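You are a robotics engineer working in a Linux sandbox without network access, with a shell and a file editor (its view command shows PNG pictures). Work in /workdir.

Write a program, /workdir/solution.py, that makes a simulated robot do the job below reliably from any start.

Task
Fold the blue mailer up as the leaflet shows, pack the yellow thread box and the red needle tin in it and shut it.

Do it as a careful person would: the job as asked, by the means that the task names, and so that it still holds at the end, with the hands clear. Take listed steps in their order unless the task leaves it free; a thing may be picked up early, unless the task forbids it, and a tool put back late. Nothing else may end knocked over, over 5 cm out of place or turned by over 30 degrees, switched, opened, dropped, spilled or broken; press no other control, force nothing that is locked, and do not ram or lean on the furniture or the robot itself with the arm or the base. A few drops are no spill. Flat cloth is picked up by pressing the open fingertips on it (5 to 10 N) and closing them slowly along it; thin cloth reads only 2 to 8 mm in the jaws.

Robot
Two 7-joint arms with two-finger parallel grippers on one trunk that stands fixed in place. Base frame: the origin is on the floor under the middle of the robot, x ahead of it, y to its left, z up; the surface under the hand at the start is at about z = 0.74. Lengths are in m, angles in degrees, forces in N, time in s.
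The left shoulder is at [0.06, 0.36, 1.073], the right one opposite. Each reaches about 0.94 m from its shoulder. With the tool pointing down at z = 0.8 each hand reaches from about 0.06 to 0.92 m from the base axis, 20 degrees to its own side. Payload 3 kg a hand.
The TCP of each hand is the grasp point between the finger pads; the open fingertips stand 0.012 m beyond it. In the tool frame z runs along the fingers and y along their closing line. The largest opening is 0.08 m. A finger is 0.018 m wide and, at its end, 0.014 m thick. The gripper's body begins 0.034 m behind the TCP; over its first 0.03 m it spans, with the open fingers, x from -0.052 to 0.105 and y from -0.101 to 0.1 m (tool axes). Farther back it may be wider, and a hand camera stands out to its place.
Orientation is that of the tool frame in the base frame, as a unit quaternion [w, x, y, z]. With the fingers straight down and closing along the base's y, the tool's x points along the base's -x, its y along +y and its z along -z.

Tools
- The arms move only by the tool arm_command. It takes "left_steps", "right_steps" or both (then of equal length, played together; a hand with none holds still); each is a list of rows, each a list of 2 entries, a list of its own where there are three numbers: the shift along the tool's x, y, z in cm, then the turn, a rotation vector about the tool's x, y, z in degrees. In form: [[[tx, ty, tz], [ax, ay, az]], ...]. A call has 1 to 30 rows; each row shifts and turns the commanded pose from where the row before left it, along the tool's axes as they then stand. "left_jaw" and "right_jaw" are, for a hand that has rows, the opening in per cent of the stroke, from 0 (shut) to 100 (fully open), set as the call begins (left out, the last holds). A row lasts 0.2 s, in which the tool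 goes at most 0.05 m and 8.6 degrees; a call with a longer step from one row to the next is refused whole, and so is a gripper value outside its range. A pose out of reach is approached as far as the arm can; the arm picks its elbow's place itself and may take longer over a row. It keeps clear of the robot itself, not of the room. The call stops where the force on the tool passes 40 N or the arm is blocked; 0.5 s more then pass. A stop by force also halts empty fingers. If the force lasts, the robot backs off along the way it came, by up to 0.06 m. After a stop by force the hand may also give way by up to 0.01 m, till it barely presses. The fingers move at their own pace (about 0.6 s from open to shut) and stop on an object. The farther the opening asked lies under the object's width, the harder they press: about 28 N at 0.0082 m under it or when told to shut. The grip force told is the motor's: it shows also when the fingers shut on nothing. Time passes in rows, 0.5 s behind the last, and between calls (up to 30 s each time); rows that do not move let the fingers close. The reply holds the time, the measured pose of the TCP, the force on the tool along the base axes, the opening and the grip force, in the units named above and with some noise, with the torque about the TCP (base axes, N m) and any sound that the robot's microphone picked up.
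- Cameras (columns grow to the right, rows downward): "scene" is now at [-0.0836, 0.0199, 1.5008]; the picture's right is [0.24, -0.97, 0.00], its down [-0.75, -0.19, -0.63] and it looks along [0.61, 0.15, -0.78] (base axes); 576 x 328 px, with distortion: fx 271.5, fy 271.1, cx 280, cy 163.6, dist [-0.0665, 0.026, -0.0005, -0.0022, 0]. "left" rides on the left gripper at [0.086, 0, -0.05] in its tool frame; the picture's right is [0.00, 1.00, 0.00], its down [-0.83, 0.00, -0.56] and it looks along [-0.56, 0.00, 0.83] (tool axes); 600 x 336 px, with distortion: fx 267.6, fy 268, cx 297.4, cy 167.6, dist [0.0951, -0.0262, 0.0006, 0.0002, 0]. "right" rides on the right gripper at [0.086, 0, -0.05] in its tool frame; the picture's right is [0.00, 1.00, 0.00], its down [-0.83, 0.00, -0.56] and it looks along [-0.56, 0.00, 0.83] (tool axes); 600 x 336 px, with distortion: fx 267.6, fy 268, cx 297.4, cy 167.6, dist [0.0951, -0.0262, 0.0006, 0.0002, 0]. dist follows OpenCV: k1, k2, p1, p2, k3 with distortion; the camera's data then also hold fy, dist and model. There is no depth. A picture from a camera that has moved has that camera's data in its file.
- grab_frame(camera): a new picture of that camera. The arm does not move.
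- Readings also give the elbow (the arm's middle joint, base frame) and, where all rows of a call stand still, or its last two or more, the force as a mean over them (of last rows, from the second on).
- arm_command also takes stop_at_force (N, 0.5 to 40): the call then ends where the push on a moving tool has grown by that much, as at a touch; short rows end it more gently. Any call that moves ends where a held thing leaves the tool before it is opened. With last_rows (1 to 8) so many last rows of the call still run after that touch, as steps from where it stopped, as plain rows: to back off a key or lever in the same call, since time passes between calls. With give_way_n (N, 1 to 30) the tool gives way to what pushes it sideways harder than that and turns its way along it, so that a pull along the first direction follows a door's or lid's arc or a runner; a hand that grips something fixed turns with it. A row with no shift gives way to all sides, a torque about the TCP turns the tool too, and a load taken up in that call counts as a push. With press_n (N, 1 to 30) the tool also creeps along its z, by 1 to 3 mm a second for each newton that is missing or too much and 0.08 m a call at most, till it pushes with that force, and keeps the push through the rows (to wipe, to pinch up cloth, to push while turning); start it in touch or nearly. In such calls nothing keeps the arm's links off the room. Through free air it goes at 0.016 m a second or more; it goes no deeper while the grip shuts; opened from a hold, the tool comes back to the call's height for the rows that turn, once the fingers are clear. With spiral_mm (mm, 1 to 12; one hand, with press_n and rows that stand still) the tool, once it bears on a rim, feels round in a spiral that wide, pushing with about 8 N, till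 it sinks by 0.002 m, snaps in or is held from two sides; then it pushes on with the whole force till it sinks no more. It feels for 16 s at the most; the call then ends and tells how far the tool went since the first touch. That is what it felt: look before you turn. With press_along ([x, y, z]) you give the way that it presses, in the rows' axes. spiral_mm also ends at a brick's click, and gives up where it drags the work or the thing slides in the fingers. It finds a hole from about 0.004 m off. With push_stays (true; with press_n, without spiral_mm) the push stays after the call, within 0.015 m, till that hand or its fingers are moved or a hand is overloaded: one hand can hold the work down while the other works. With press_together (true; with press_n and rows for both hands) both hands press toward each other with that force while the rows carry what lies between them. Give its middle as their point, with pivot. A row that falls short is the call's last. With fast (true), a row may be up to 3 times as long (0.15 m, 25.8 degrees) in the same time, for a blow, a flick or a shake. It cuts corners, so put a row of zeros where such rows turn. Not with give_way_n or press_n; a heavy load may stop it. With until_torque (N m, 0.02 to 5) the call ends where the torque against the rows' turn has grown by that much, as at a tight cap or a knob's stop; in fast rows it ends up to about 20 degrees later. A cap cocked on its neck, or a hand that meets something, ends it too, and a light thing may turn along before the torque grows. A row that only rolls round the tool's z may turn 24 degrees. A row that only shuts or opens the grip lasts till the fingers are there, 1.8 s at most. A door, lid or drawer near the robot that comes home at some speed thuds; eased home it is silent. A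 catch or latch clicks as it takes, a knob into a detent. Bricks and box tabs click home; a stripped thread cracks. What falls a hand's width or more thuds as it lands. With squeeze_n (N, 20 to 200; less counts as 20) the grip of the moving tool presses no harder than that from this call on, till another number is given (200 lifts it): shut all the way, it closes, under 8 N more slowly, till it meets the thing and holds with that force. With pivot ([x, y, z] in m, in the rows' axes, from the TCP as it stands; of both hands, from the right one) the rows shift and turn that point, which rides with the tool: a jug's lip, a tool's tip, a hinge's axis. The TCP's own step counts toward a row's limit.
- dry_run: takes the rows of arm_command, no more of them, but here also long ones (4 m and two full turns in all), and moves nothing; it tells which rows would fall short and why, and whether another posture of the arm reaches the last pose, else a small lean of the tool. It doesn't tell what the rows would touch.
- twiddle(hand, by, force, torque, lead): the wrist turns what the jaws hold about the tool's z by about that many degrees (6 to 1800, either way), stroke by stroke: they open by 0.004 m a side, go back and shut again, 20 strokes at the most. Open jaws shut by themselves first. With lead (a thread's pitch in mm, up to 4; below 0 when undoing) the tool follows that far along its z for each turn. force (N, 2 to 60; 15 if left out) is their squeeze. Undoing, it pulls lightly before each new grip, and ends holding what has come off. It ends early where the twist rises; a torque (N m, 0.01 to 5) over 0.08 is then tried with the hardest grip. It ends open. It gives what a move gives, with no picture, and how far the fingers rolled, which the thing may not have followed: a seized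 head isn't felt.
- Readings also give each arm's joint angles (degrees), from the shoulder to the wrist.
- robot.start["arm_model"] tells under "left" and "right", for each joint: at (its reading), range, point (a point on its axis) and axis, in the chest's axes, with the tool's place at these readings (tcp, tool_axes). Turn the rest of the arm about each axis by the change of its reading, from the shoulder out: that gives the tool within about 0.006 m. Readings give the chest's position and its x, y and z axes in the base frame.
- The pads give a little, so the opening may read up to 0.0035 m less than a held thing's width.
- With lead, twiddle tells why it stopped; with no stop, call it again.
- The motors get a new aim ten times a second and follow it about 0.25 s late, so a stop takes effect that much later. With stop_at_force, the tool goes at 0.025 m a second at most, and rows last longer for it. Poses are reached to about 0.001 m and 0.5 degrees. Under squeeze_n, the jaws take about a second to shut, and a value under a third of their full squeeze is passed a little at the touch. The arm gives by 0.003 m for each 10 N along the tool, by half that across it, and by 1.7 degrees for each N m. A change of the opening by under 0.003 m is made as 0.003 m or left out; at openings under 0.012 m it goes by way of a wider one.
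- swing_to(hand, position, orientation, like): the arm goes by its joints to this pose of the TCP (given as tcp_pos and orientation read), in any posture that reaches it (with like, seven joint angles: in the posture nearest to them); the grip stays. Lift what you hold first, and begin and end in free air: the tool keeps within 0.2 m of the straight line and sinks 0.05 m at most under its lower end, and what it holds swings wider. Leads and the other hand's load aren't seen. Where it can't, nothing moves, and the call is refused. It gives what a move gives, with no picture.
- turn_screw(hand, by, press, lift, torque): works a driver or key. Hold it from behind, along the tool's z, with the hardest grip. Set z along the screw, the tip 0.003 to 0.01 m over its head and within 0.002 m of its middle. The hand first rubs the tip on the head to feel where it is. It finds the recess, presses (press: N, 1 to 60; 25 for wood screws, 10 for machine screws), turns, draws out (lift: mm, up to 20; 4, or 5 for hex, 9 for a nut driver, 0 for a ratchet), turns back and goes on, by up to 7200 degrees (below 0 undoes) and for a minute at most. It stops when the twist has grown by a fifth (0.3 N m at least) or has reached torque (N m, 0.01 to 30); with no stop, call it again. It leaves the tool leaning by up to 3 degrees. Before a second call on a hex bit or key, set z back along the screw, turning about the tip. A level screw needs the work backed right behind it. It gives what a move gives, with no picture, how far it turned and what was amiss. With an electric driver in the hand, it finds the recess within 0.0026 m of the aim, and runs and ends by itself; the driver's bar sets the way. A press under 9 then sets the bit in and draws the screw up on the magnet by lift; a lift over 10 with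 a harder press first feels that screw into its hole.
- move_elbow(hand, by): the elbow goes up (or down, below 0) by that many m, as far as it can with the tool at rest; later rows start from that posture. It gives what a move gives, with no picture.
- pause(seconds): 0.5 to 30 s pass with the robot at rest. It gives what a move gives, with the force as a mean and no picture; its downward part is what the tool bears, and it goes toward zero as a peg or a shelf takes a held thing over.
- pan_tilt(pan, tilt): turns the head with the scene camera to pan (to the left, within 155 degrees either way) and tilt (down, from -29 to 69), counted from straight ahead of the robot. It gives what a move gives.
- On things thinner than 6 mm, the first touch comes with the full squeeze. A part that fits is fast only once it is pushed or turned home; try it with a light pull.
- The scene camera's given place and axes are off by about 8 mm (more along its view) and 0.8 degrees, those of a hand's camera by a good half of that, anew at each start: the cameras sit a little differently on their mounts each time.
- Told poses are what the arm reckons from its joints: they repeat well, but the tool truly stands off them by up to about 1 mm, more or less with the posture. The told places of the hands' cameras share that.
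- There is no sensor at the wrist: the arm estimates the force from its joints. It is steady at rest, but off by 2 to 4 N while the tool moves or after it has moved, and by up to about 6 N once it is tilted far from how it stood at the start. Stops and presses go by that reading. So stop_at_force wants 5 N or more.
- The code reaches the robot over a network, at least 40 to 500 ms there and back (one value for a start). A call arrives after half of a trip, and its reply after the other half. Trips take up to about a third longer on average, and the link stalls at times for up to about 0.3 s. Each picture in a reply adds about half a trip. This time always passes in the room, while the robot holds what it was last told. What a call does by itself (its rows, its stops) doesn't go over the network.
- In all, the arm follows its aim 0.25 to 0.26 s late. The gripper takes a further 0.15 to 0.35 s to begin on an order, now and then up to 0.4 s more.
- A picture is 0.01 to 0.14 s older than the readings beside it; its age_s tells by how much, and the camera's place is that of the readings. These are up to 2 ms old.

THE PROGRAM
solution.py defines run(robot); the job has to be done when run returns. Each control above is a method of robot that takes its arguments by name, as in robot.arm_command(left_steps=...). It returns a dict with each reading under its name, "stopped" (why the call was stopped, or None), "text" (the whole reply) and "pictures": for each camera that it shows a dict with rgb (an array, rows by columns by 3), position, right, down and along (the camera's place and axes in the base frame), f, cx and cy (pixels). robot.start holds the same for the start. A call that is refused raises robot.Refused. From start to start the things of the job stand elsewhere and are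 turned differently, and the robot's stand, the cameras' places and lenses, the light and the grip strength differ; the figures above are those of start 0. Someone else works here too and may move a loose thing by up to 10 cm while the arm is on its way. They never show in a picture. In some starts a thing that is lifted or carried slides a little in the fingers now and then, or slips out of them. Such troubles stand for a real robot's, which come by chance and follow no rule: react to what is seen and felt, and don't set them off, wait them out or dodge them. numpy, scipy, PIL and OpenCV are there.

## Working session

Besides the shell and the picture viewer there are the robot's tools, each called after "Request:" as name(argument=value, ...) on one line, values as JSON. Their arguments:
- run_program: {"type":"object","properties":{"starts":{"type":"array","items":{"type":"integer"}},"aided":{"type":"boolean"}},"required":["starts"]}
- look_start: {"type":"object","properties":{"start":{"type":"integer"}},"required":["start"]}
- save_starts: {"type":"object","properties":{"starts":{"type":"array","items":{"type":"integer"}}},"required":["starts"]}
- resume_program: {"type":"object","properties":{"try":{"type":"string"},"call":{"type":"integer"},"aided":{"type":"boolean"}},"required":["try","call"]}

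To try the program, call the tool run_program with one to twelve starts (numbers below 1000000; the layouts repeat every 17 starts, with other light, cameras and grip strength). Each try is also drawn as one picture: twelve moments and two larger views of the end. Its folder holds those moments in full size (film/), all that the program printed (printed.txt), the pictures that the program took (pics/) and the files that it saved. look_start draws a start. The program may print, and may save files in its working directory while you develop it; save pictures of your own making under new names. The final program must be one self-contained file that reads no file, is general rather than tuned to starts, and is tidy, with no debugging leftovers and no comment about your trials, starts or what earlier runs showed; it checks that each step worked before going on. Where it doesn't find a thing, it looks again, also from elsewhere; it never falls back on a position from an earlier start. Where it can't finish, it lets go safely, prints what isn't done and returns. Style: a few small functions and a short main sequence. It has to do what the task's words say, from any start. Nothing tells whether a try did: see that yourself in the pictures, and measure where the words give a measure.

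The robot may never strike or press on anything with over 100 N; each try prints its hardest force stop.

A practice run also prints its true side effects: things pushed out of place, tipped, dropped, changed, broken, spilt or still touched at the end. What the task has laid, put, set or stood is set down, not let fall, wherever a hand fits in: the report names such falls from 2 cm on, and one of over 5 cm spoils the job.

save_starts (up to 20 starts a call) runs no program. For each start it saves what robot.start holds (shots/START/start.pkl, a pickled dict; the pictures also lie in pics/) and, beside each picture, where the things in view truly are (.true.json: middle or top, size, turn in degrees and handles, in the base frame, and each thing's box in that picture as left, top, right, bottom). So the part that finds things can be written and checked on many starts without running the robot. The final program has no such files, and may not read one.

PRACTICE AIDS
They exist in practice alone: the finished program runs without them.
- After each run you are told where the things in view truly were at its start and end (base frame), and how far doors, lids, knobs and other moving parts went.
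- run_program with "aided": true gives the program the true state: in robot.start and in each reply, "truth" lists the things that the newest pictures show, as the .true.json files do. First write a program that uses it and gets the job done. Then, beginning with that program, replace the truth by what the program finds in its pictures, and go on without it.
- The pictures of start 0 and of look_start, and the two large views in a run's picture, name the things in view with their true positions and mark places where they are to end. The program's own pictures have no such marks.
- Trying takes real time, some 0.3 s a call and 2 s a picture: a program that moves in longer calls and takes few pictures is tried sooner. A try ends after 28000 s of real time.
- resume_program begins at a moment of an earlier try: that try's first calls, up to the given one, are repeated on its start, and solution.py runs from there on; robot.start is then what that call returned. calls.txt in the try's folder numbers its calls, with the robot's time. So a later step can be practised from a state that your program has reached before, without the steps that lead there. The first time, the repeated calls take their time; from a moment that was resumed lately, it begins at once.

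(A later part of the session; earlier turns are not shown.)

Request:
run_program(starts=[1,2,12,13,8,9,11,14], aided=true)

```text
start 1: the program ran to its end; ended at 781 s after 328 calls; force stops 0; side effects: none; picture: runs/074_start1/film.png
truly, at the start (base frame, m): blue mailer middle [0.684, -0.203, 0.741], turned 72.0 degrees; yellow thread box middle [0.634, 0.242, 0.754], turned -104.0 degrees; blue mailer inside top [0.68, -0.202, 0.743], turned 72.0 degrees; red needle tin middle [0.546, 0.259, 0.753], turned -97.0 degrees; blue mailer left outer wall middle [0.644, -0.326, 0.741], turned to 0.0 degrees (shut 90.0, open 0.0); posting tray middle [0.59, 0.25, 0.746], turned -101.0 degrees; blue mailer left back ear middle [0.559, -0.291, 0.741], turned to 0.0 degrees (shut 90.0, open 0.0); blue mailer left wall top middle [0.633, -0.36, 0.741], turned to 0.0 degrees (shut 90.0, open 0.0); blue mailer left inner wall middle [0.623, -0.392, 0.741], turned to 0.0 degrees (shut 90.0, open 0.0); blue mailer back wall middle [0.595, -0.174, 0.741], turned to -0.0 degrees (shut 90.0, open 0.0); blue mailer left front ear middle [0.734, -0.347, 0.741], turned to -0.0 degrees (shut 90.0, open 0.0); blue mailer left lid wing middle [0.474, -0.251, 0.741], turned to 0.0 degrees (shut 90.0, open 0.0); blue mailer front wall middle [0.772, -0.231, 0.741], turned to 0.0 degrees (shut 90.0, open 0.0); blue mailer lid middle [0.508, -0.146, 0.741], turned to -0.0 degrees (shut 90.0, open 0.0); blue mailer right back ear middle [0.634, -0.058, 0.741], turned to 0.0 degrees (shut 90.0, open 0.0); blue mailer right outer wall middle [0.724, -0.079, 0.741], turned to 0.0 degrees (shut 90.0, open 0.0)
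truly, at the end (base frame, m): blue mailer right wall top middle [0.707, -0.106, 0.805], turned to 89.0 degrees (shut 90.0, open 0.0); blue mailer right front ear middle [0.706, -0.141, 0.772], turned to 89.5 degrees (shut 90.0, open 0.0); blue mailer right lid wing middle [0.699, -0.105, 0.779], turned to 89.5 degrees (shut 90.0, open 0.0); blue mailer right outer wall middle [0.71, -0.106, 0.773], turned to 89.6 degrees (shut 90.0, open 0.0); blue mailer right inner wall middle [0.703, -0.106, 0.774], turned to 90.4 degrees (shut 90.0, open 0.0); blue mailer lid middle [0.611, -0.105, 0.802], turned to 91.5 degrees (shut 90.0, open 0.0); blue mailer front wall middle [0.611, -0.167, 0.773], turned to 89.4 degrees (shut 90.0, open 0.0); blue mailer tuck flap middle [0.611, -0.164, 0.772], turned to 88.1 degrees (shut 90.0, open 0.0); blue mailer back wall middle [0.612, -0.045, 0.773], turned to 90.7 degrees (shut 90.0, open 0.0); blue mailer left wall top middle [0.516, -0.105, 0.805], turned to 80.8 degrees (shut 90.0, open 0.0); blue mailer left lid wing middle [0.524, -0.104, 0.779], turned to 89.9 degrees (shut 90.0, open 0.0); blue mailer left inner wall middle [0.52, -0.105, 0.775], turned to 98.4 degrees (shut 90.0, open 0.0); blue mailer left outer wall middle [0.513, -0.105, 0.773], turned to 89.6 degrees (shut 90.0, open 0.0); posting tray middle [0.59, 0.25, 0.746], turned -101.0 degrees; mailer leaflet middle [0.33, 0.18, 0.873], turned 91.0 degrees
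truly, parts that move: blue mailer left outer wall turns from 90 (shut) to 0 (open) degrees: 0 at the start, -2.5 to 90.4 on the way, 89.6 at the end; blue mailer left back ear turns from 90 (shut) to 0 (open) degrees: 0 at the start, -0.3 to 150.4 on the way, 89.6 at the end; blue mailer left wall top turns from 90 (shut) to 0 (open) degrees: 0 at the start, 0 to 97.8 on the way, 80.8 at the end; blue mailer left inner wall turns from 90 (shut) to 0 (open) degrees: 0 at the start, 0 to 110.6 on the way, 98.4 at the end; blue mailer back wall turns from 90 (shut) to 0 (open) degrees: -0 at the start, -0 to 137.6 on the way, 90.7 at the end; blue mailer left front ear turns from 90 (shut) to 0 (open) degrees: -0 at the start, -19.9 to 147.7 on the way, 89.5 at the end; blue mailer left lid wing turns from 90 (shut) to 0 (open) degrees: 0 at the start, -0.1 to 158.1 on the way, 89.9 at the end; blue mailer front wall turns from 90 (shut) to 0 (open) degrees: 0 at the start, -18.5 to 145 on the way, 89.4 at the end
The mailer is folded, packed and shut.

start 2: the program ran to its end; ended at 738 s after 329 calls; force stops 0; side effects: none; picture: runs/074_start2/film.png
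truly, at the start (base frame, m): blue mailer middle [0.65, -0.157, 0.741], turned 117.0 degrees; yellow thread box middle [0.63, 0.291, 0.754], turned -67.0 degrees; blue mailer inside top [0.646, -0.159, 0.743], turned 117.0 degrees; red needle tin middle [0.548, 0.252, 0.753], turned -60.0 degrees; mailer leaflet middle [0.339, 0.238, 0.873], turned 92.0 degrees; posting tray middle [0.589, 0.271, 0.746], turned -64.0 degrees; blue mailer lid middle [0.486, -0.242, 0.741], turned to -0.0 degrees (shut 90.0, open 0.0); blue mailer back wall middle [0.567, -0.2, 0.741], turned to -0.0 degrees (shut 90.0, open 0.0); blue mailer right lid wing middle [0.434, -0.144, 0.741], turned to 0.0 degrees (shut 90.0, open 0.0); blue mailer right back ear middle [0.512, -0.091, 0.741], turned to 0.0 degrees (shut 90.0, open 0.0); blue mailer tuck flap middle [0.408, -0.282, 0.741], turned to -0.0 degrees (shut 90.0, open 0.0); blue mailer left lid wing middle [0.536, -0.34, 0.741], turned to 0.0 degrees (shut 90.0, open 0.0); blue mailer left back ear middle [0.625, -0.308, 0.741], turned to 0.0 degrees (shut 90.0, open 0.0); blue mailer right outer wall middle [0.59, -0.042, 0.741], turned to 0.0 degrees (shut 90.0, open 0.0); blue mailer left outer wall middle [0.71, -0.273, 0.741], turned to 0.0 degrees (shut 90.0, open 0.0); blue mailer right wall top middle [0.574, -0.011, 0.741], turned to 0.0 degrees (shut 90.0, open 0.0)
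truly, at the end (base frame, m): blue mailer right wall top middle [0.708, -0.118, 0.805], turned to 89.6 degrees (shut 90.0, open 0.0); blue mailer right lid wing middle [0.7, -0.117, 0.779], turned to 89.1 degrees (shut 90.0, open 0.0); blue mailer right outer wall middle [0.712, -0.118, 0.773], turned to 89.6 degrees (shut 90.0, open 0.0); blue mailer right inner wall middle [0.704, -0.118, 0.774], turned to 89.7 degrees (shut 90.0, open 0.0); blue mailer lid middle [0.613, -0.114, 0.802], turned to 91.2 degrees (shut 90.0, open 0.0); blue mailer front wall middle [0.611, -0.177, 0.773], turned to 89.4 degrees (shut 90.0, open 0.0); blue mailer tuck flap middle [0.611, -0.174, 0.772], turned to 88.3 degrees (shut 90.0, open 0.0); blue mailer back wall middle [0.615, -0.054, 0.773], turned to 91.0 degrees (shut 90.0, open 0.0); blue mailer left wall top middle [0.518, -0.112, 0.805], turned to 83.6 degrees (shut 90.0, open 0.0); blue mailer left inner wall middle [0.522, -0.112, 0.774], turned to 95.7 degrees (shut 90.0, open 0.0); blue mailer left outer wall middle [0.515, -0.112, 0.773], turned to 89.6 degrees (shut 90.0, open 0.0); posting tray middle [0.589, 0.271, 0.746], turned -64.0 degrees; mailer leaflet middle [0.339, 0.238, 0.873], turned 92.0 degrees
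truly, parts that move: blue mailer lid turns from 90 (shut) to 0 (open) degrees: -0 at the start, -2.1 to 91.3 on the way, 91.2 at the end; blue mailer back wall turns from 90 (shut) to 0 (open) degrees: -0 at the start, -0 to 137.6 on the way, 91 at the end; blue mailer right lid wing turns from 90 (shut) to 0 (open) degrees: 0 at the start, 0 to 155.3 on the way, 89.1 at the end; blue mailer right back ear turns from 90 (shut) to 0 (open) degrees: 0 at the start, -1.2 to 136.2 on the way, 89.5 at the end; blue mailer tuck flap turns from 90 (shut) to 0 (open) degrees: -0 at the start, -0 to 123.4 on the way, 88.3 at the end; blue mailer left lid wing turns from 90 (shut) to 0 (open) degrees: 0 at the start, 0 to 157.8 on the way, 89.5 at the end; blue mailer left back ear turns from 90 (shut) to 0 (open) degrees: 0 at the start, -0.3 to 153 on the way, 89.5 at the end; blue mailer right outer wall turns from 90 (shut) to 0 (open) degrees: 0 at the start, 0 to 90.4 on the way, 89.6 at the end
The mailer is folded, packed and shut.

start 12: the program ran to its end; ended at 650 s after 329 calls; force stops 0; side effects: none; picture: runs/074_start12/film.png
truly, at the start (base frame, m): blue mailer middle [0.723, -0.212, 0.741], turned 73.0 degrees; yellow thread box middle [0.724, 0.288, 0.754], turned -68.0 degrees; blue mailer inside top [0.719, -0.211, 0.743], turned 73.0 degrees; red needle tin middle [0.643, 0.25, 0.753], turned -61.0 degrees; blue mailer left back ear middle [0.599, -0.301, 0.741], turned to 0.0 degrees (shut 90.0, open 0.0); blue mailer left lid wing middle [0.513, -0.262, 0.741], turned to 0.0 degrees (shut 90.0, open 0.0); mailer leaflet middle [0.444, 0.178, 0.873], turned 89.0 degrees; blue mailer back wall middle [0.634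, -0.184, 0.741], turned to -0.0 degrees (shut 90.0, open 0.0); blue mailer left outer wall middle [0.684, -0.336, 0.741], turned to 0.0 degrees (shut 90.0, open 0.0); blue mailer lid middle [0.547, -0.157, 0.741], turned to -0.0 degrees (shut 90.0, open 0.0); blue mailer left wall top middle [0.673, -0.369, 0.741], turned to 0.0 degrees (shut 90.0, open 0.0); blue mailer left inner wall middle [0.663, -0.402, 0.741], turned to 0.0 degrees (shut 90.0, open 0.0); blue mailer tuck flap middle [0.463, -0.13, 0.741], turned to -0.0 degrees (shut 90.0, open 0.0); blue mailer left front ear middle [0.774, -0.356, 0.741], turned to -0.0 degrees (shut 90.0, open 0.0); blue mailer right back ear middle [0.672, -0.068, 0.741], turned to 0.0 degrees (shut 90.0, open 0.0); blue mailer front wall middle [0.811, -0.24, 0.741], turned to 0.0 degrees (shut 90.0, open 0.0)
truly, at the end (base frame, m): blue mailer right wall top middle [0.793, -0.114, 0.805], turned to 90.3 degrees (shut 90.0, open 0.0); blue mailer right lid wing middle [0.785, -0.113, 0.779], turned to 89.1 degrees (shut 90.0, open 0.0); blue mailer right outer wall middle [0.796, -0.114, 0.773], turned to 89.6 degrees (shut 90.0, open 0.0); blue mailer right inner wall middle [0.789, -0.113, 0.773], turned to 89.1 degrees (shut 90.0, open 0.0); blue mailer lid middle [0.697, -0.112, 0.802], turned to 91.2 degrees (shut 90.0, open 0.0); blue mailer front wall middle [0.696, -0.174, 0.773], turned to 89.4 degrees (shut 90.0, open 0.0); blue mailer tuck flap middle [0.697, -0.171, 0.772], turned to 88.4 degrees (shut 90.0, open 0.0); blue mailer back wall middle [0.698, -0.051, 0.773], turned to 91.0 degrees (shut 90.0, open 0.0); blue mailer left wall top middle [0.602, -0.111, 0.805], turned to 82.2 degrees (shut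 90.0, open 0.0); blue mailer left inner wall middle [0.606, -0.111, 0.774], turned to 97.1 degrees (shut 90.0, open 0.0); blue mailer left outer wall middle [0.599, -0.111, 0.773], turned to 89.6 degrees (shut 90.0, open 0.0); posting tray middle [0.684, 0.269, 0.746], turned -65.0 degrees; mailer leaflet middle [0.435, 0.183, 0.873], turned 87.0 degrees
truly, parts that move: blue mailer left back ear turns from 90 (shut) to 0 (open) degrees: 0 at the start, -0.2 to 151.7 on the way, 89.6 at the end; blue mailer left lid wing turns from 90 (shut) to 0 (open) degrees: 0 at the start, -0.1 to 155.8 on the way, 89.1 at the end; blue mailer back wall turns from 90 (shut) to 0 (open) degrees: -0 at the start, -0 to 137.4 on the way, 91 at the end; blue mailer left outer wall turns from 90 (shut) to 0 (open) degrees: 0 at the start, -2.3 to 90.4 on the way, 89.6 at the end; blue mailer lid turns from 90 (shut) to 0 (open) degrees: -0 at the start, -3.4 to 91.2 on the way, 91.2 at the end; blue mailer left wall top turns from 90 (shut) to 0 (open) degrees: 0 at the start, 0 to 96.4 on the way, 82.2 at the end; blue mailer left inner wall turns from 90 (shut) to 0 (open) degrees: 0 at the start, 0 to 110.8 on the way, 97.1 at the end; blue mailer tuck flap turns from 90 (shut) to 0 (open) degrees: -0 at the start, -0.3 to 118.8 on the way, 88.4 at the end
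The mailer is folded, packed and shut.

start 13: the program ran to its end; ended at 689 s after 329 calls; force stops 0; side effects: none; picture: runs/074_start13/film.png
truly, at the start (base frame, m): blue mailer middle [0.687, -0.242, 0.741], turned 97.0 degrees; yellow thread box middle [0.695, 0.163, 0.754], turned -163.0 degrees; blue mailer inside top [0.683, -0.243, 0.743], turned 97.0 degrees; red needle tin middle [0.665, 0.248, 0.753], turned -156.0 degrees; blue mailer lid middle [0.504, -0.266, 0.741], turned to -0.0 degrees (shut 90.0, open 0.0); blue mailer back wall middle [0.594, -0.254, 0.741], turned to -0.0 degrees (shut 90.0, open 0.0); blue mailer right lid wing middle [0.489, -0.156, 0.741], turned to 0.0 degrees (shut 90.0, open 0.0); blue mailer tuck flap middle [0.417, -0.277, 0.741], turned to -0.0 degrees (shut 90.0, open 0.0); blue mailer right back ear middle [0.58, -0.132, 0.741], turned to 0.0 degrees (shut 90.0, open 0.0); blue mailer left lid wing middle [0.517, -0.375, 0.741], turned to 0.0 degrees (shut 90.0, open 0.0); blue mailer left back ear middle [0.612, -0.375, 0.741], turned to 0.0 degrees (shut 90.0, open 0.0); mailer leaflet middle [0.439, 0.125, 0.873], turned 91.0 degrees; blue mailer right outer wall middle [0.67, -0.113, 0.741], turned to 0.0 degrees (shut 90.0, open 0.0); blue mailer right wall top middle [0.666, -0.079, 0.741], turned to 0.0 degrees (shut 90.0, open 0.0); blue mailer left outer wall middle [0.703, -0.371, 0.741], turned to 0.0 degrees (shut 90.0, open 0.0); posting tray middle [0.68, 0.206, 0.746], turned -160.0 degrees
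truly, at the end (base frame, m): blue mailer right wall top middle [0.794, -0.135, 0.805], turned to 85.8 degrees (shut 90.0, open 0.0); blue mailer right lid wing middle [0.786, -0.135, 0.779], turned to 90.8 degrees (shut 90.0, open 0.0); blue mailer right inner wall middle [0.791, -0.135, 0.774], turned to 93.5 degrees (shut 90.0, open 0.0); blue mailer right outer wall middle [0.798, -0.135, 0.773], turned to 89.6 degrees (shut 90.0, open 0.0); blue mailer lid middle [0.699, -0.132, 0.802], turned to 91.2 degrees (shut 90.0, open 0.0); blue mailer front wall middle [0.698, -0.195, 0.773], turned to 89.3 degrees (shut 90.0, open 0.0); blue mailer tuck flap middle [0.698, -0.192, 0.772], turned to 88.4 degrees (shut 90.0, open 0.0); blue mailer back wall middle [0.701, -0.072, 0.773], turned to 91.0 degrees (shut 90.0, open 0.0); blue mailer left wall top middle [0.604, -0.13, 0.805], turned to 82.5 degrees (shut 90.0, open 0.0); blue mailer left inner wall middle [0.608, -0.131, 0.774], turned to 96.8 degrees (shut 90.0, open 0.0); blue mailer left outer wall middle [0.601, -0.13, 0.773], turned to 89.6 degrees (shut 90.0, open 0.0); posting tray middle [0.68, 0.206, 0.746], turned -160.0 degrees; mailer leaflet middle [0.439, 0.125, 0.873], turned 91.0 degrees
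truly, parts that move: blue mailer lid turns from 90 (shut) to 0 (open) degrees: -0 at the start, -3.6 to 91.2 on the way, 91.2 at the end; blue mailer back wall turns from 90 (shut) to 0 (open) degrees: -0 at the start, -0 to 137.6 on the way, 91 at the end; blue mailer right lid wing turns from 90 (shut) to 0 (open) degrees: 0 at the start, 0 to 160.4 on the way, 90.8 at the end; blue mailer tuck flap turns from 90 (shut) to 0 (open) degrees: -0 at the start, -0 to 122 on the way, 88.4 at the end; blue mailer right back ear turns from 90 (shut) to 0 (open) degrees: 0 at the start, 0 to 140.3 on the way, 89.6 at the end; blue mailer left lid wing turns from 90 (shut) to 0 (open) degrees: 0 at the start, -0.8 to 156.4 on the way, 89.1 at the end; blue mailer left back ear turns from 90 (shut) to 0 (open) degrees: 0 at the start, -0.3 to 148.4 on the way, 89.6 at the end; blue mailer right outer wall turns from 90 (shut) to 0 (open) degrees: 0 at the start, -1.8 to 90.4 on the way, 89.6 at the end
The mailer is folded, packed and shut.

start 8: the program ran to its end; ended at 659 s after 315 calls; force stops 0; side effects: none; picture: runs/074_start8/film.png
truly, at the start (base frame, m): blue mailer middle [0.589, -0.159, 0.741], turned 85.0 degrees; yellow thread box middle [0.545, 0.286, 0.754], turned 113.0 degrees; blue mailer inside top [0.585, -0.159, 0.743], turned 85.0 degrees; red needle tin middle [0.626, 0.325, 0.753], turned 120.0 degrees; mailer leaflet middle [0.328, 0.241, 0.873], turned 93.0 degrees; blue mailer front wall middle [0.681, -0.166, 0.741], turned to 0.0 degrees (shut 90.0, open 0.0); blue mailer back wall middle [0.496, -0.152, 0.741], turned to -0.0 degrees (shut 90.0, open 0.0); blue mailer left outer wall middle [0.578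, -0.289, 0.741], turned to 0.0 degrees (shut 90.0, open 0.0); blue mailer left front ear middle [0.67, -0.288, 0.741], turned to -0.0 degrees (shut 90.0, open 0.0); blue mailer right outer wall middle [0.599, -0.029, 0.741], turned to 0.0 degrees (shut 90.0, open 0.0); blue mailer left wall top middle [0.576, -0.323, 0.741], turned to 0.0 degrees (shut 90.0, open 0.0); blue mailer left back ear middle [0.488, -0.274, 0.741], turned to 0.0 degrees (shut 90.0, open 0.0); posting tray middle [0.586, 0.305, 0.746], turned 116.0 degrees; blue mailer right front ear middle [0.69, -0.044, 0.741], turned to -0.0 degrees (shut 90.0, open 0.0); blue mailer right back ear middle [0.507, -0.03, 0.741], turned to 0.0 degrees (shut 90.0, open 0.0); blue mailer right wall top middle [0.602, 0.005, 0.741], turned to 0.0 degrees (shut 90.0, open 0.0)
truly, at the end (base frame, m): blue mailer right wall top middle [0.701, -0.109, 0.805], turned to 89.0 degrees (shut 90.0, open 0.0); blue mailer right front ear middle [0.701, -0.144, 0.772], turned to 89.5 degrees (shut 90.0, open 0.0); blue mailer right lid wing middle [0.694, -0.109, 0.779], turned to 89.1 degrees (shut 90.0, open 0.0); blue mailer right outer wall middle [0.705, -0.109, 0.773], turned to 89.6 degrees (shut 90.0, open 0.0); blue mailer right inner wall middle [0.697, -0.109, 0.774], turned to 90.3 degrees (shut 90.0, open 0.0); blue mailer lid middle [0.606, -0.107, 0.802], turned to 91.2 degrees (shut 90.0, open 0.0); blue mailer front wall middle [0.605, -0.169, 0.773], turned to 89.3 degrees (shut 90.0, open 0.0); blue mailer tuck flap middle [0.605, -0.166, 0.772], turned to 88.4 degrees (shut 90.0, open 0.0); blue mailer back wall middle [0.607, -0.046, 0.773], turned to 91.0 degrees (shut 90.0, open 0.0); blue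 mailer left wall top middle [0.511, -0.105, 0.805], turned to 84.8 degrees (shut 90.0, open 0.0); blue mailer left inner wall middle [0.515, -0.105, 0.774], turned to 94.6 degrees (shut 90.0, open 0.0); blue mailer left outer wall middle [0.508, -0.105, 0.773], turned to 89.6 degrees (shut 90.0, open 0.0); posting tray middle [0.586, 0.305, 0.746], turned 116.0 degrees; mailer leaflet middle [0.328, 0.241, 0.873], turned 93.0 degrees
truly, parts that move: blue mailer front wall turns from 90 (shut) to 0 (open) degrees: 0 at the start, -18 to 145.1 on the way, 89.3 at the end; blue mailer back wall turns from 90 (shut) to 0 (open) degrees: -0 at the start, -0 to 137.7 on the way, 91 at the end; blue mailer left outer wall turns from 90 (shut) to 0 (open) degrees: 0 at the start, -2.6 to 90.5 on the way, 89.6 at the end; blue mailer left front ear turns from 90 (shut) to 0 (open) degrees: -0 at the start, -20.2 to 150.9 on the way, 89.5 at the end; blue mailer right outer wall turns from 90 (shut) to 0 (open) degrees: 0 at the start, 0 to 90.4 on the way, 89.6 at the end; blue mailer left wall top turns from 90 (shut) to 0 (open) degrees: 0 at the start, 0 to 97.3 on the way, 84.8 at the end; blue mailer left back ear turns from 90 (shut) to 0 (open) degrees: 0 at the start, -0.2 to 155 on the way, 89.6 at the end; blue mailer right front ear turns from 90 (shut) to 0 (open) degrees: -0 at the start, -20.2 to 147.5 on the way, 89.5 at the end
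The mailer is folded, packed and shut.

start 9: the program ran to its end; ended at 693 s after 327 calls; force stops 0; side effects: none; picture: runs/074_start9/film.png
truly, at the start (base frame, m): blue mailer middle [0.64, -0.213, 0.741], turned 101.0 degrees; yellow thread box middle [0.616, 0.226, 0.754], turned -144.0 degrees; blue mailer inside top [0.636, -0.214, 0.743], turned 101.0 degrees; red needle tin middle [0.559, 0.296, 0.753], turned -137.0 degrees; blue mailer lid middle [0.459, -0.248, 0.741], turned to -0.0 degrees (shut 90.0, open 0.0); blue mailer back wall middle [0.548, -0.231, 0.741], turned to -0.0 degrees (shut 90.0, open 0.0); blue mailer left lid wing middle [0.479, -0.357, 0.741], turned to 0.0 degrees (shut 90.0, open 0.0); blue mailer tuck flap middle [0.373, -0.265, 0.741], turned to -0.0 degrees (shut 90.0, open 0.0); blue mailer left back ear middle [0.573, -0.351, 0.741], turned to 0.0 degrees (shut 90.0, open 0.0); blue mailer right lid wing middle [0.437, -0.14, 0.741], turned to 0.0 degrees (shut 90.0, open 0.0); blue mailer right back ear middle [0.527, -0.11, 0.741], turned to 0.0 degrees (shut 90.0, open 0.0); blue mailer left outer wall middle [0.664, -0.341, 0.741], turned to 0.0 degrees (shut 90.0, open 0.0); blue mailer left wall top middle [0.671, -0.375, 0.741], turned to 0.0 degrees (shut 90.0, open 0.0); blue mailer right outer wall middle [0.615, -0.086, 0.741], turned to 0.0 degrees (shut 90.0, open 0.0); posting tray middle [0.588, 0.261, 0.746], turned -141.0 degrees; blue mailer left inner wall middle [0.677, -0.409, 0.741], turned to 0.0 degrees (shut 90.0, open 0.0)
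truly, at the end (base frame, m): blue mailer right wall top middle [0.669, -0.078, 0.805], turned to 89.1 degrees (shut 90.0, open 0.0); blue mailer right lid wing middle [0.661, -0.077, 0.779], turned to 89.1 degrees (shut 90.0, open 0.0); blue mailer right outer wall middle [0.672, -0.078, 0.773], turned to 89.6 degrees (shut 90.0, open 0.0); blue mailer right inner wall middle [0.665, -0.078, 0.774], turned to 90.2 degrees (shut 90.0, open 0.0); blue mailer lid middle [0.574, -0.075, 0.802], turned to 91.5 degrees (shut 90.0, open 0.0); blue mailer front wall middle [0.572, -0.138, 0.773], turned to 89.4 degrees (shut 90.0, open 0.0); blue mailer tuck flap middle [0.572, -0.135, 0.772], turned to 88.1 degrees (shut 90.0, open 0.0); blue mailer back wall middle [0.575, -0.015, 0.773], turned to 90.7 degrees (shut 90.0, open 0.0); blue mailer left wall top middle [0.478, -0.074, 0.805], turned to 88.9 degrees (shut 90.0, open 0.0); blue mailer left inner wall middle [0.482, -0.074, 0.774], turned to 90.5 degrees (shut 90.0, open 0.0); blue mailer left outer wall middle [0.475, -0.074, 0.773], turned to 89.6 degrees (shut 90.0, open 0.0); posting tray middle [0.588, 0.261, 0.746], turned -141.0 degrees; mailer leaflet middle [0.322, 0.185, 0.873], turned 90.0 degrees
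truly, parts that move: blue mailer lid turns from 90 (shut) to 0 (open) degrees: -0 at the start, -3.1 to 91.5 on the way, 91.5 at the end; blue mailer back wall turns from 90 (shut) to 0 (open) degrees: -0 at the start, -0 to 137.7 on the way, 90.7 at the end; blue mailer left lid wing turns from 90 (shut) to 0 (open) degrees: 0 at the start, -0.1 to 155.7 on the way, 89.1 at the end; blue mailer tuck flap turns from 90 (shut) to 0 (open) degrees: -0 at the start, -0 to 120.1 on the way, 88.1 at the end; blue mailer left back ear turns from 90 (shut) to 0 (open) degrees: 0 at the start, -0.3 to 154.6 on the way, 89.5 at the end; blue mailer right lid wing turns from 90 (shut) to 0 (open) degrees: 0 at the start, 0 to 155.2 on the way, 89.1 at the end; blue mailer right back ear turns from 90 (shut) to 0 (open) degrees: 0 at the start, 0 to 147.6 on the way, 89.6 at the end; blue mailer left outer wall turns from 90 (shut) to 0 (open) degrees: 0 at the start, -2.6 to 90.4 on the way, 89.6 at the end
The mailer is folded, packed and shut.

start 11: the program ran to its end; ended at 666 s after 327 calls; force stops 0; side effects: none; picture: runs/074_start11/film.png
truly, at the start (base frame, m): blue mailer middle [0.659, -0.204, 0.741], turned 87.0 degrees; yellow thread box middle [0.54, 0.273, 0.754], turned 69.0 degrees; blue mailer inside top [0.655, -0.204, 0.743], turned 87.0 degrees; red needle tin middle [0.625, 0.246, 0.753], turned 76.0 degrees; blue mailer lid middle [0.475, -0.196, 0.741], turned to -0.0 degrees (shut 90.0, open 0.0); blue mailer back wall middle [0.566, -0.2, 0.741], turned to -0.0 degrees (shut 90.0, open 0.0); mailer leaflet middle [0.336, 0.183, 0.873], turned 87.0 degrees; posting tray middle [0.583, 0.259, 0.746], turned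 72.0 degrees; blue mailer left lid wing middle [0.469, -0.306, 0.741], turned to 0.0 degrees (shut 90.0, open 0.0); blue mailer left back ear middle [0.562, -0.323, 0.741], turned to 0.0 degrees (shut 90.0, open 0.0); blue mailer tuck flap middle [0.388, -0.192, 0.741], turned to -0.0 degrees (shut 90.0, open 0.0); blue mailer right lid wing middle [0.479, -0.086, 0.741], turned to 0.0 degrees (shut 90.0, open 0.0); blue mailer right back ear middle [0.573, -0.078, 0.741], turned to 0.0 degrees (shut 90.0, open 0.0); blue mailer left outer wall middle [0.654, -0.334, 0.741], turned to 0.0 degrees (shut 90.0, open 0.0); blue mailer left wall top middle [0.652, -0.369, 0.741], turned to 0.0 degrees (shut 90.0, open 0.0); blue mailer right outer wall middle [0.665, -0.075, 0.741], turned to 0.0 degrees (shut 90.0, open 0.0)
truly, at the end (base frame, m): blue mailer right wall top middle [0.709, -0.106, 0.805], turned to 89.9 degrees (shut 90.0, open 0.0); blue mailer right lid wing middle [0.701, -0.105, 0.779], turned to 89.5 degrees (shut 90.0, open 0.0); blue mailer right outer wall middle [0.712, -0.106, 0.773], turned to 89.6 degrees (shut 90.0, open 0.0); blue mailer right inner wall middle [0.705, -0.105, 0.774], turned to 89.4 degrees (shut 90.0, open 0.0); blue mailer lid middle [0.614, -0.103, 0.802], turned to 91.3 degrees (shut 90.0, open 0.0); blue mailer front wall middle [0.612, -0.165, 0.773], turned to 89.4 degrees (shut 90.0, open 0.0); blue mailer tuck flap middle [0.612, -0.162, 0.772], turned to 88.3 degrees (shut 90.0, open 0.0); blue mailer back wall middle [0.616, -0.042, 0.773], turned to 90.9 degrees (shut 90.0, open 0.0); blue mailer left wall top middle [0.519, -0.101, 0.805], turned to 81.8 degrees (shut 90.0, open 0.0); blue mailer left lid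 wing middle [0.527, -0.1, 0.779], turned to 89.9 degrees (shut 90.0, open 0.0); blue mailer left inner wall middle [0.523, -0.101, 0.774], turned to 97.5 degrees (shut 90.0, open 0.0); blue mailer left outer wall middle [0.515, -0.101, 0.773], turned to 89.6 degrees (shut 90.0, open 0.0); posting tray middle [0.583, 0.259, 0.746], turned 72.0 degrees; mailer leaflet middle [0.336, 0.183, 0.873], turned 87.0 degrees
truly, parts that move: blue mailer lid turns from 90 (shut) to 0 (open) degrees: -0 at the start, -2.3 to 91.3 on the way, 91.3 at the end; blue mailer back wall turns from 90 (shut) to 0 (open) degrees: -0 at the start, -0 to 137.8 on the way, 90.9 at the end; blue mailer left lid wing turns from 90 (shut) to 0 (open) degrees: 0 at the start, 0 to 157.1 on the way, 89.9 at the end; blue mailer left back ear turns from 90 (shut) to 0 (open) degrees: 0 at the start, -0.3 to 150.9 on the way, 89.6 at the end; blue mailer tuck flap turns from 90 (shut) to 0 (open) degrees: -0 at the start, -0 to 125.3 on the way, 88.3 at the end; blue mailer right lid wing turns from 90 (shut) to 0 (open) degrees: 0 at the start, 0 to 157.1 on the way, 89.5 at the end; blue mailer right back ear turns from 90 (shut) to 0 (open) degrees: 0 at the start, -1.3 to 146.8 on the way, 89.6 at the end; blue mailer left outer wall turns from 90 (shut) to 0 (open) degrees: 0 at the start, -2.7 to 90.4 on the way, 89.6 at the end
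The mailer is folded, packed and shut.

start 14: the program ran to its end; ended at 746 s after 317 calls; force stops 0; side effects: none; picture: runs/074_start14/film.png
truly, at the start (base frame, m): blue mailer middle [0.654, -0.115, 0.741], turned 96.0 degrees; yellow thread box middle [0.635, 0.323, 0.754], turned -177.0 degrees; blue mailer inside top [0.65, -0.115, 0.743], turned 96.0 degrees; red needle tin middle [0.626, 0.412, 0.753], turned -170.0 degrees; blue mailer left back ear middle [0.576, -0.246, 0.741], turned to 0.0 degrees (shut 90.0, open 0.0); blue mailer left outer wall middle [0.668, -0.244, 0.741], turned to 0.0 degrees (shut 90.0, open 0.0); blue mailer back wall middle [0.561, -0.125, 0.741], turned to -0.0 degrees (shut 90.0, open 0.0); blue mailer left lid wing middle [0.481, -0.244, 0.741], turned to 0.0 degrees (shut 90.0, open 0.0); blue mailer left wall top middle [0.671, -0.279, 0.741], turned to 0.0 degrees (shut 90.0, open 0.0); blue mailer left inner wall middle [0.675, -0.313, 0.741], turned to 0.0 degrees (shut 90.0, open 0.0); blue mailer lid middle [0.47, -0.134, 0.741], turned to -0.0 degrees (shut 90.0, open 0.0); blue mailer left front ear middle [0.758, -0.227, 0.741], turned to -0.0 degrees (shut 90.0, open 0.0); mailer leaflet middle [0.367, 0.279, 0.873], turned 90.0 degrees; blue mailer front wall middle [0.746, -0.105, 0.741], turned to 0.0 degrees (shut 90.0, open 0.0); blue mailer tuck flap middle [0.383, -0.143, 0.741], turned to -0.0 degrees (shut 90.0, open 0.0); blue mailer right back ear middle [0.55, -0.003, 0.741], turned to 0.0 degrees (shut 90.0, open 0.0)
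truly, at the end (base frame, m): blue mailer right wall top middle [0.737, -0.108, 0.805], turned to 89.3 degrees (shut 90.0, open 0.0); blue mailer right front ear middle [0.736, -0.143, 0.772], turned to 89.5 degrees (shut 90.0, open 0.0); blue mailer right lid wing middle [0.729, -0.108, 0.779], turned to 89.4 degrees (shut 90.0, open 0.0); blue mailer right outer wall middle [0.74, -0.109, 0.773], turned to 89.6 degrees (shut 90.0, open 0.0); blue mailer right inner wall middle [0.733, -0.108, 0.774], turned to 90.1 degrees (shut 90.0, open 0.0); blue mailer lid middle [0.642, -0.107, 0.802], turned to 91.5 degrees (shut 90.0, open 0.0); blue mailer front wall middle [0.641, -0.169, 0.773], turned to 89.4 degrees (shut 90.0, open 0.0); blue mailer tuck flap middle [0.641, -0.166, 0.772], turned to 88.1 degrees (shut 90.0, open 0.0); blue mailer back wall middle [0.642, -0.046, 0.773], turned to 90.7 degrees (shut 90.0, open 0.0); blue mailer left wall top middle [0.546, -0.106, 0.805], turned to 83.5 degrees (shut 90.0, open 0.0); blue mailer left inner wall middle [0.55, -0.106, 0.774], turned to 95.8 degrees (shut 90.0, open 0.0); blue mailer left outer wall middle [0.543, -0.106, 0.773], turned to 89.6 degrees (shut 90.0, open 0.0); posting tray middle [0.631, 0.367, 0.746], turned -174.0 degrees; mailer leaflet middle [0.367, 0.279, 0.873], turned 90.0 degrees
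truly, parts that move: blue mailer left back ear turns from 90 (shut) to 0 (open) degrees: 0 at the start, -0.3 to 156.3 on the way, 89.6 at the end; blue mailer left outer wall turns from 90 (shut) to 0 (open) degrees: 0 at the start, -2.7 to 90.4 on the way, 89.6 at the end; blue mailer back wall turns from 90 (shut) to 0 (open) degrees: -0 at the start, -0 to 137.8 on the way, 90.7 at the end; blue mailer left lid wing turns from 90 (shut) to 0 (open) degrees: 0 at the start, 0 to 156 on the way, 89.1 at the end; blue mailer left wall top turns from 90 (shut) to 0 (open) degrees: 0 at the start, 0 to 98.3 on the way, 83.5 at the end; blue mailer left inner wall turns from 90 (shut) to 0 (open) degrees: 0 at the start, 0 to 112.9 on the way, 95.8 at the end; blue mailer lid turns from 90 (shut) to 0 (open) degrees: -0 at the start, -3.3 to 91.5 on the way, 91.5 at the end; blue mailer left front ear turns from 90 (shut) to 0 (open) degrees: -0 at the start, -20.4 to 149 on the way, 89.5 at the end
The mailer is folded, packed and shut.
```

```bash
cd /workdir && ls && wc -l core.py eyes.py job.py devlog.py solution.py && cat core.py
```

```text
check.py
clear.py
core.py
dev.py
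devlog.py
edge.py
eyes.py
fake.py
hands.py
holdscan.py
j3scan.py
job.py
joints.txt
lg.sh
log.txt
model.py
old
overlay.py
pics
plain.py
runs
s1.py
s2.py
s3.py
s4.py
s5.py
s6.py
shots
solution.py
stages.py
start0
t1.py
t2.py
tmp.png
trk.py
view.py
vt.py
vt2.py
vt3.py
vt4.py
vt5.py
vt6.py
vt7.py
vt8.py
whole.py
   266 core.py
   159 eyes.py
   712 job.py
    72 devlog.py
  1209 solution.py
  2418 total
"""Folds the blue mailer, packs the thread box and the needle tin in it and shuts it.

Lengths are in mm and angles in degrees. The mailer's own frame has its origin under the middle of
the base, u toward the front wall, v across and z up; its two sides are called 1 and -1 by the sign of v.
"""
import re
from collections import namedtuple

import cv2
import numpy as np
from scipy.ndimage import map_coordinates
from scipy.optimize import least_squares
from scipy.spatial.transform import Rotation

HANDS = ("left", "right")
CAMERAS = ("scene", "left", "right")
TABLE = 740.0
FINGERTIP = 12.0                                 # how far the fingertips stand beyond the TCP
THICK, HALF = 13.5, 9.0                          # a fingertip's thickness and half its width
CAMERA_FROM = {"left": -85.0, "right": 60.0}     # the wrist turns its camera from this azimuth on
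CARD = 3.0                                       # the card's thickness
WALL, SIDE, RIM, LID = 61.5, 95.0, 64.6, 119.4   # u and v of the walls, their height, the lid's length

Item = namedtuple("Item", "name length width height hue v")
ITEMS = (Item("thread box", 100, 46, 20, hue=1, v=38), Item("needle tin", 90, 52, 18, hue=-1, v=-33))


class Trouble(Exception):
    """A step did not go as planned."""


def expect(condition, complaint):
    if not condition:
        raise Trouble(complaint)


# ---------------------------------------------------------------- geometry

def cos(degrees):
    return np.cos(np.radians(degrees))


def sin(degrees):
    return np.sin(np.radians(degrees))


def sweep(start, end, step=5.0):
    return np.linspace(start, end, int(abs(end - start) / step) + 2)


def turn(axis, degrees):
    return Rotation.from_rotvec(np.radians(degrees) * np.array(axis, float)).as_matrix()


def tool(camera, lean=0.0, toward=None):
    """Fingers down, the camera at one azimuth, the wrist leaning toward it or toward another."""
    toward = camera if toward is None else toward
    return turn((-sin(toward), cos(toward), 0), lean) @ turn((0, 0, 1), camera) @ np.diag([1.0, -1.0, -1.0])


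def lean_and_roll(hand, axes):
    """Splits an orientation into a lean vector and a camera azimuth within the wrist's range."""
    axis = np.cross((0, 0, -1), axes[:, 2])
    lean = axis * np.degrees(np.arctan2(np.linalg.norm(axis), -axes[2, 2])) / max(np.linalg.norm(axis), 1e-9)
    x = turn(lean, -1) @ axes[:, 0]
    roll = (np.degrees(np.arctan2(x[1], x[0])) - CAMERA_FROM[hand]) % 360 + CAMERA_FROM[hand]
    return np.array([lean[0], lean[1], roll])


class Frame:
    """A place on the table with a heading."""

    def __init__(self, x, y, yaw=0.0):
        self.x, self.y, self.yaw = x, y, yaw
        self.origin, self.axes = np.array([x, y, TABLE]), turn((0, 0, 1), yaw)

    def world(self, points):
        return np.asarray(points, float) @ self.axes.T + self.origin

    def local(self, points):
        return (np.asarray(points, float) - self.origin) @ self.axes

    def pose(self, tip, axes):
        return self.world(tip), self.axes @ axes

    def shifted(self, u, v=0.0):
        return Frame(*self.world((u, v, 0))[:2], self.yaw)

    def tipped(self, u, degrees):
        """The same frame with its front raised about the line across the table at u."""
        frame = Frame(self.x, self.y, self.yaw)
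        frame.axes = self.axes @ turn((0, -1, 0), degrees)
        frame.origin = self.world((u, 0, 0)) - u * frame.axes[:, 0]
        return frame

    def distance(self, other):
        """How far the farther of two points beside the middle lies from where the other frame has it."""
        points = [(0, 80, 0), (0, -80, 0)]
        return np.linalg.norm(self.world(points) - other.world(points), axis=1).max()


# ---------------------------------------------------------------- the mailer's die-cut shape

def both_halves(half):
    return half + [(u, -v) for u, v in half[::-1]]


def panels():
    """name: (parent, a point on the crease, the way out from it, outline), parents first."""
    notch = [(123.5 - 10.5 * sin(a), 10.5 * cos(a)) for a in (0, 30, 60)]
    corner = [(-280.5 - 20 * sin(a), 62 + 20 * cos(a)) for a in (0, 30, 60, 90)]
    shape = {
        "base": (None, (0, 0), (1, 0), both_halves([(-61.5, 98), (61.5, 98)])),
        "front": ("base", (61.5, 0), (1, 0), both_halves([(61.5, 95), (123.5, 95)] + notch)),
        "back": ("base", (-61.5, 0), (-1, 0), both_halves([(-61.5, 95), (-124.6, 95)])),
        "lid": ("back", (-124.6, 0), (-1, 0), both_halves([(-124.6, 87), (-244, 87)])),
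        "tuck": ("lid", (-244, 0), (-1, 0), both_halves([(-244, 82)] + corner)),
    }
    ear = [(64, 95), (64.5, 148), (67, 151.5), (106, 151.5), (119, 127), (121.5, 95)]
    wing = [(-126, 87), (-127.5, 92), (-134, 105.5), (-142, 116), (-157, 127.5), (-178, 140), (-218.5, 140), (-237, 87)]
    sides = {
        "front ear": ("front", 95, ear),
        "back ear": ("back", 95, [(-u - 0.5, v) for u, v in ear]),
        "wing": ("lid", 87, wing),
        "outer": ("base", 98.2, [(-62.5, 98.2), (-62.5, 161.3), (62.5, 161.3), (62.5, 98.2)]),
        "top": ("outer", 161.3, [(-58.5, 161.3), (-58.5, 168), (58.5, 168), (58.5, 161.3)]),
        "inner": ("top", 168, [(-58.3, 168), (-55.5, 229), (55.5, 229), (58.3, 168)]),
    }
    for name, (parent, crease, outline) in sides.items():
        for side in (1, -1):
            shape[name, side] = ((parent, side) if parent in sides else parent, (0, side * crease), (0, side),
                                 [(u, side * v) for u, v in outline])
    return shape


def border(outline, step=5.0):
    corners = np.array(outline, float)
    return np.vstack([np.linspace(a, b, int(np.linalg.norm(b - a) / step) + 1, endpoint=False)
                      for a, b in zip(corners, np.roll(corners, -1, 0))])


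PANELS = panels()
BORDERS = {name: border(panel[3]) for name, panel in PANELS.items()}


def placed_panels(folds):
    """name: (axes, offset) that take a panel from the flat blank to where these folds put it."""
    placed = {None: (np.eye(3), np.zeros(3))}
    for name, (parent, point, out, _) in PANELS.items():
        crease, fold = np.array([*point, CARD / 2]), turn((out[1], -out[0], 0), folds.get(name, 0.0))
        axes, offset = placed[parent]
        placed[name] = axes @ fold, offset + axes @ (crease - fold @ crease)
    return placed


def in_place(points, folds):
    placed = placed_panels(folds)
    return np.vstack([part @ placed[name][0].T + placed[name][1] for name, part in points.items()])


# ---------------------------------------------------------------- moving

class Arms:
    """Moves the fingertips through poses (point, axes) given in the base frame."""

    def __init__(self, robot):
        self.robot, self.state, self.heard = robot, robot.start, ""
        self.aim = {hand: self.measured(hand) for hand in HANDS}

    def measured(self, hand):
        w, x, y, z = self.state[hand + "_orientation"]
        axes = Rotation.from_quat([x, y, z, w]).as_matrix()
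        return 1000 * np.array(self.state[hand + "_tcp_pos"]) + FINGERTIP * axes[:, 2], axes

    def sync(self, *hands):
        self.aim.update({hand: self.measured(hand) for hand in hands})

    def gap(self, hand):
        return 1000 * self.state[hand + "_finger_gap"]

    def holds(self, item):
        return abs(self.gap("left") - item.width + 1) < 3 and self.state["left_finger_force"] > 8

    def height(self, hand):
        return self.aim[hand][0][2] - TABLE

    def shifted(self, hand, by):
        return self.aim[hand][0] + by, self.aim[hand][1]

    def at_height(self, hand, height):
        return self.shifted(hand, (0, 0, height - self.height(hand)))

    def poses(self, hand, way, step):
        """Cuts a way into poses that lie at most a step apart."""
        corners = [np.r_[tip, lean_and_roll(hand, axes)] for tip, axes in [self.aim[hand], *way]]
        for a, b in zip(corners, corners[1:]):
            count = max(np.linalg.norm((b - a)[:3]) / step, np.linalg.norm((b - a)[3:]) / min(7.5, step))
            for q in np.linspace(a, b, int(count) + 2)[1:]:
                yield q[:3], turn((q[3], q[4], 0), 1) @ tool(q[5])

    def row(self, hand, pose):
        (tip, axes), (new_tip, new_axes) = self.aim[hand], pose
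        self.aim[hand] = pose
        shift = new_tip - FINGERTIP * new_axes[:, 2] - tip + FINGERTIP * axes[:, 2]
        return [(shift @ axes / 10).tolist(), np.degrees(Rotation.from_matrix(axes.T @ new_axes).as_rotvec()).tolist()]

    def go(self, hand, way, step=45.0, gap=None, loose=False, holding=False, **options):
        """Follows a way at a step per row. False if it ended at a touch that was asked for."""
        if gap is not None:
            options[hand + "_jaw"] = min(gap / 0.8, 100)
        poses = list(self.poses(hand, way, step))
        while poses:
            self.state = self.robot.arm_command(**{hand + "_steps": [self.row(hand, pose) for pose in poses[:30]]}, **options)
            self.heard += self.state.get("heard") or ""
            stopped, done = self.state["stopped"], 30
            short = np.linalg.norm(self.measured(hand)[0] - self.aim[hand][0]) > 14 and not loose
            if stopped or short:
                self.sync(*HANDS)
            if stopped and "left the tool" in stopped and not holding:
                done = max(1, int(re.search(r"row (\d+)", stopped)[1]) - 1)
            elif stopped and "stop_at_force" in options and "blocked" not in stopped:
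                return False
            else:
                expect(not stopped and not short, stopped or f"the {hand} hand fell short")
            poses = poses[done:]
        return True

    def grip(self, hand, gap, **options):
        self.go(hand, [self.aim[hand]] * 6, gap=gap, **options)
        return self.gap(hand)

    def fly(self, hand, way, **options):
        """A way through free air. If the arm falls a little short, the next move starts from where it really is."""
        self.go(hand, way, **options)
        if max(np.linalg.norm(now - aim) / limit for now, aim, limit in zip(self.measured(hand), self.aim[hand], (4, 0.04))) > 1:
            self.sync(hand)

    def travel(self, hand, pose, height, gap=None):
        """Straight up to a height, across, and down to the pose."""
        over = np.r_[pose[0][:2], max(height + TABLE, pose[0][2])], pose[1]
        self.fly(hand, [self.at_height(hand, max(height, self.height(hand))), over, pose], gap=gap)

    def feel(self, hand, pose, force=6, step=1.5):
        """Creeps toward a pose until something is touched; tells whether it was."""
        return not self.go(hand, [pose], step=step, stop_at_force=force)

    def press(self, hand, way, force, **options):
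        self.go(hand, way, loose=True, press_n=force, press_along=(way[0][1].T @ (0, 0, -1)).tolist(), **options)

    def lift_off(self, hand, by, **options):
        self.sync(hand)
        self.go(hand, [self.shifted(hand, by)], loose=True, **options)
        self.sync(hand)

    def elbow_up(self, hand):
        self.state = self.robot.move_elbow(hand=hand, by=0.2)

    def left_elbow_out(self, angle):
        """Swings the left elbow outward, with the hand in its place, till the upper arm has rolled this far."""
        for _ in range(4):
            joints = np.array(self.state["left_joint angles"])
            if joints[2] < angle - 2:
                like = joints + 2.2 * (angle - joints[2]) * np.array([-1, 0, 1, 0, 0, 0, 0])
                self.state = self.robot.swing_to(hand="left", position=self.state["left_tcp_pos"],
                                                 orientation=self.state["left_orientation"], like=like.tolist())
                self.sync("left")
```

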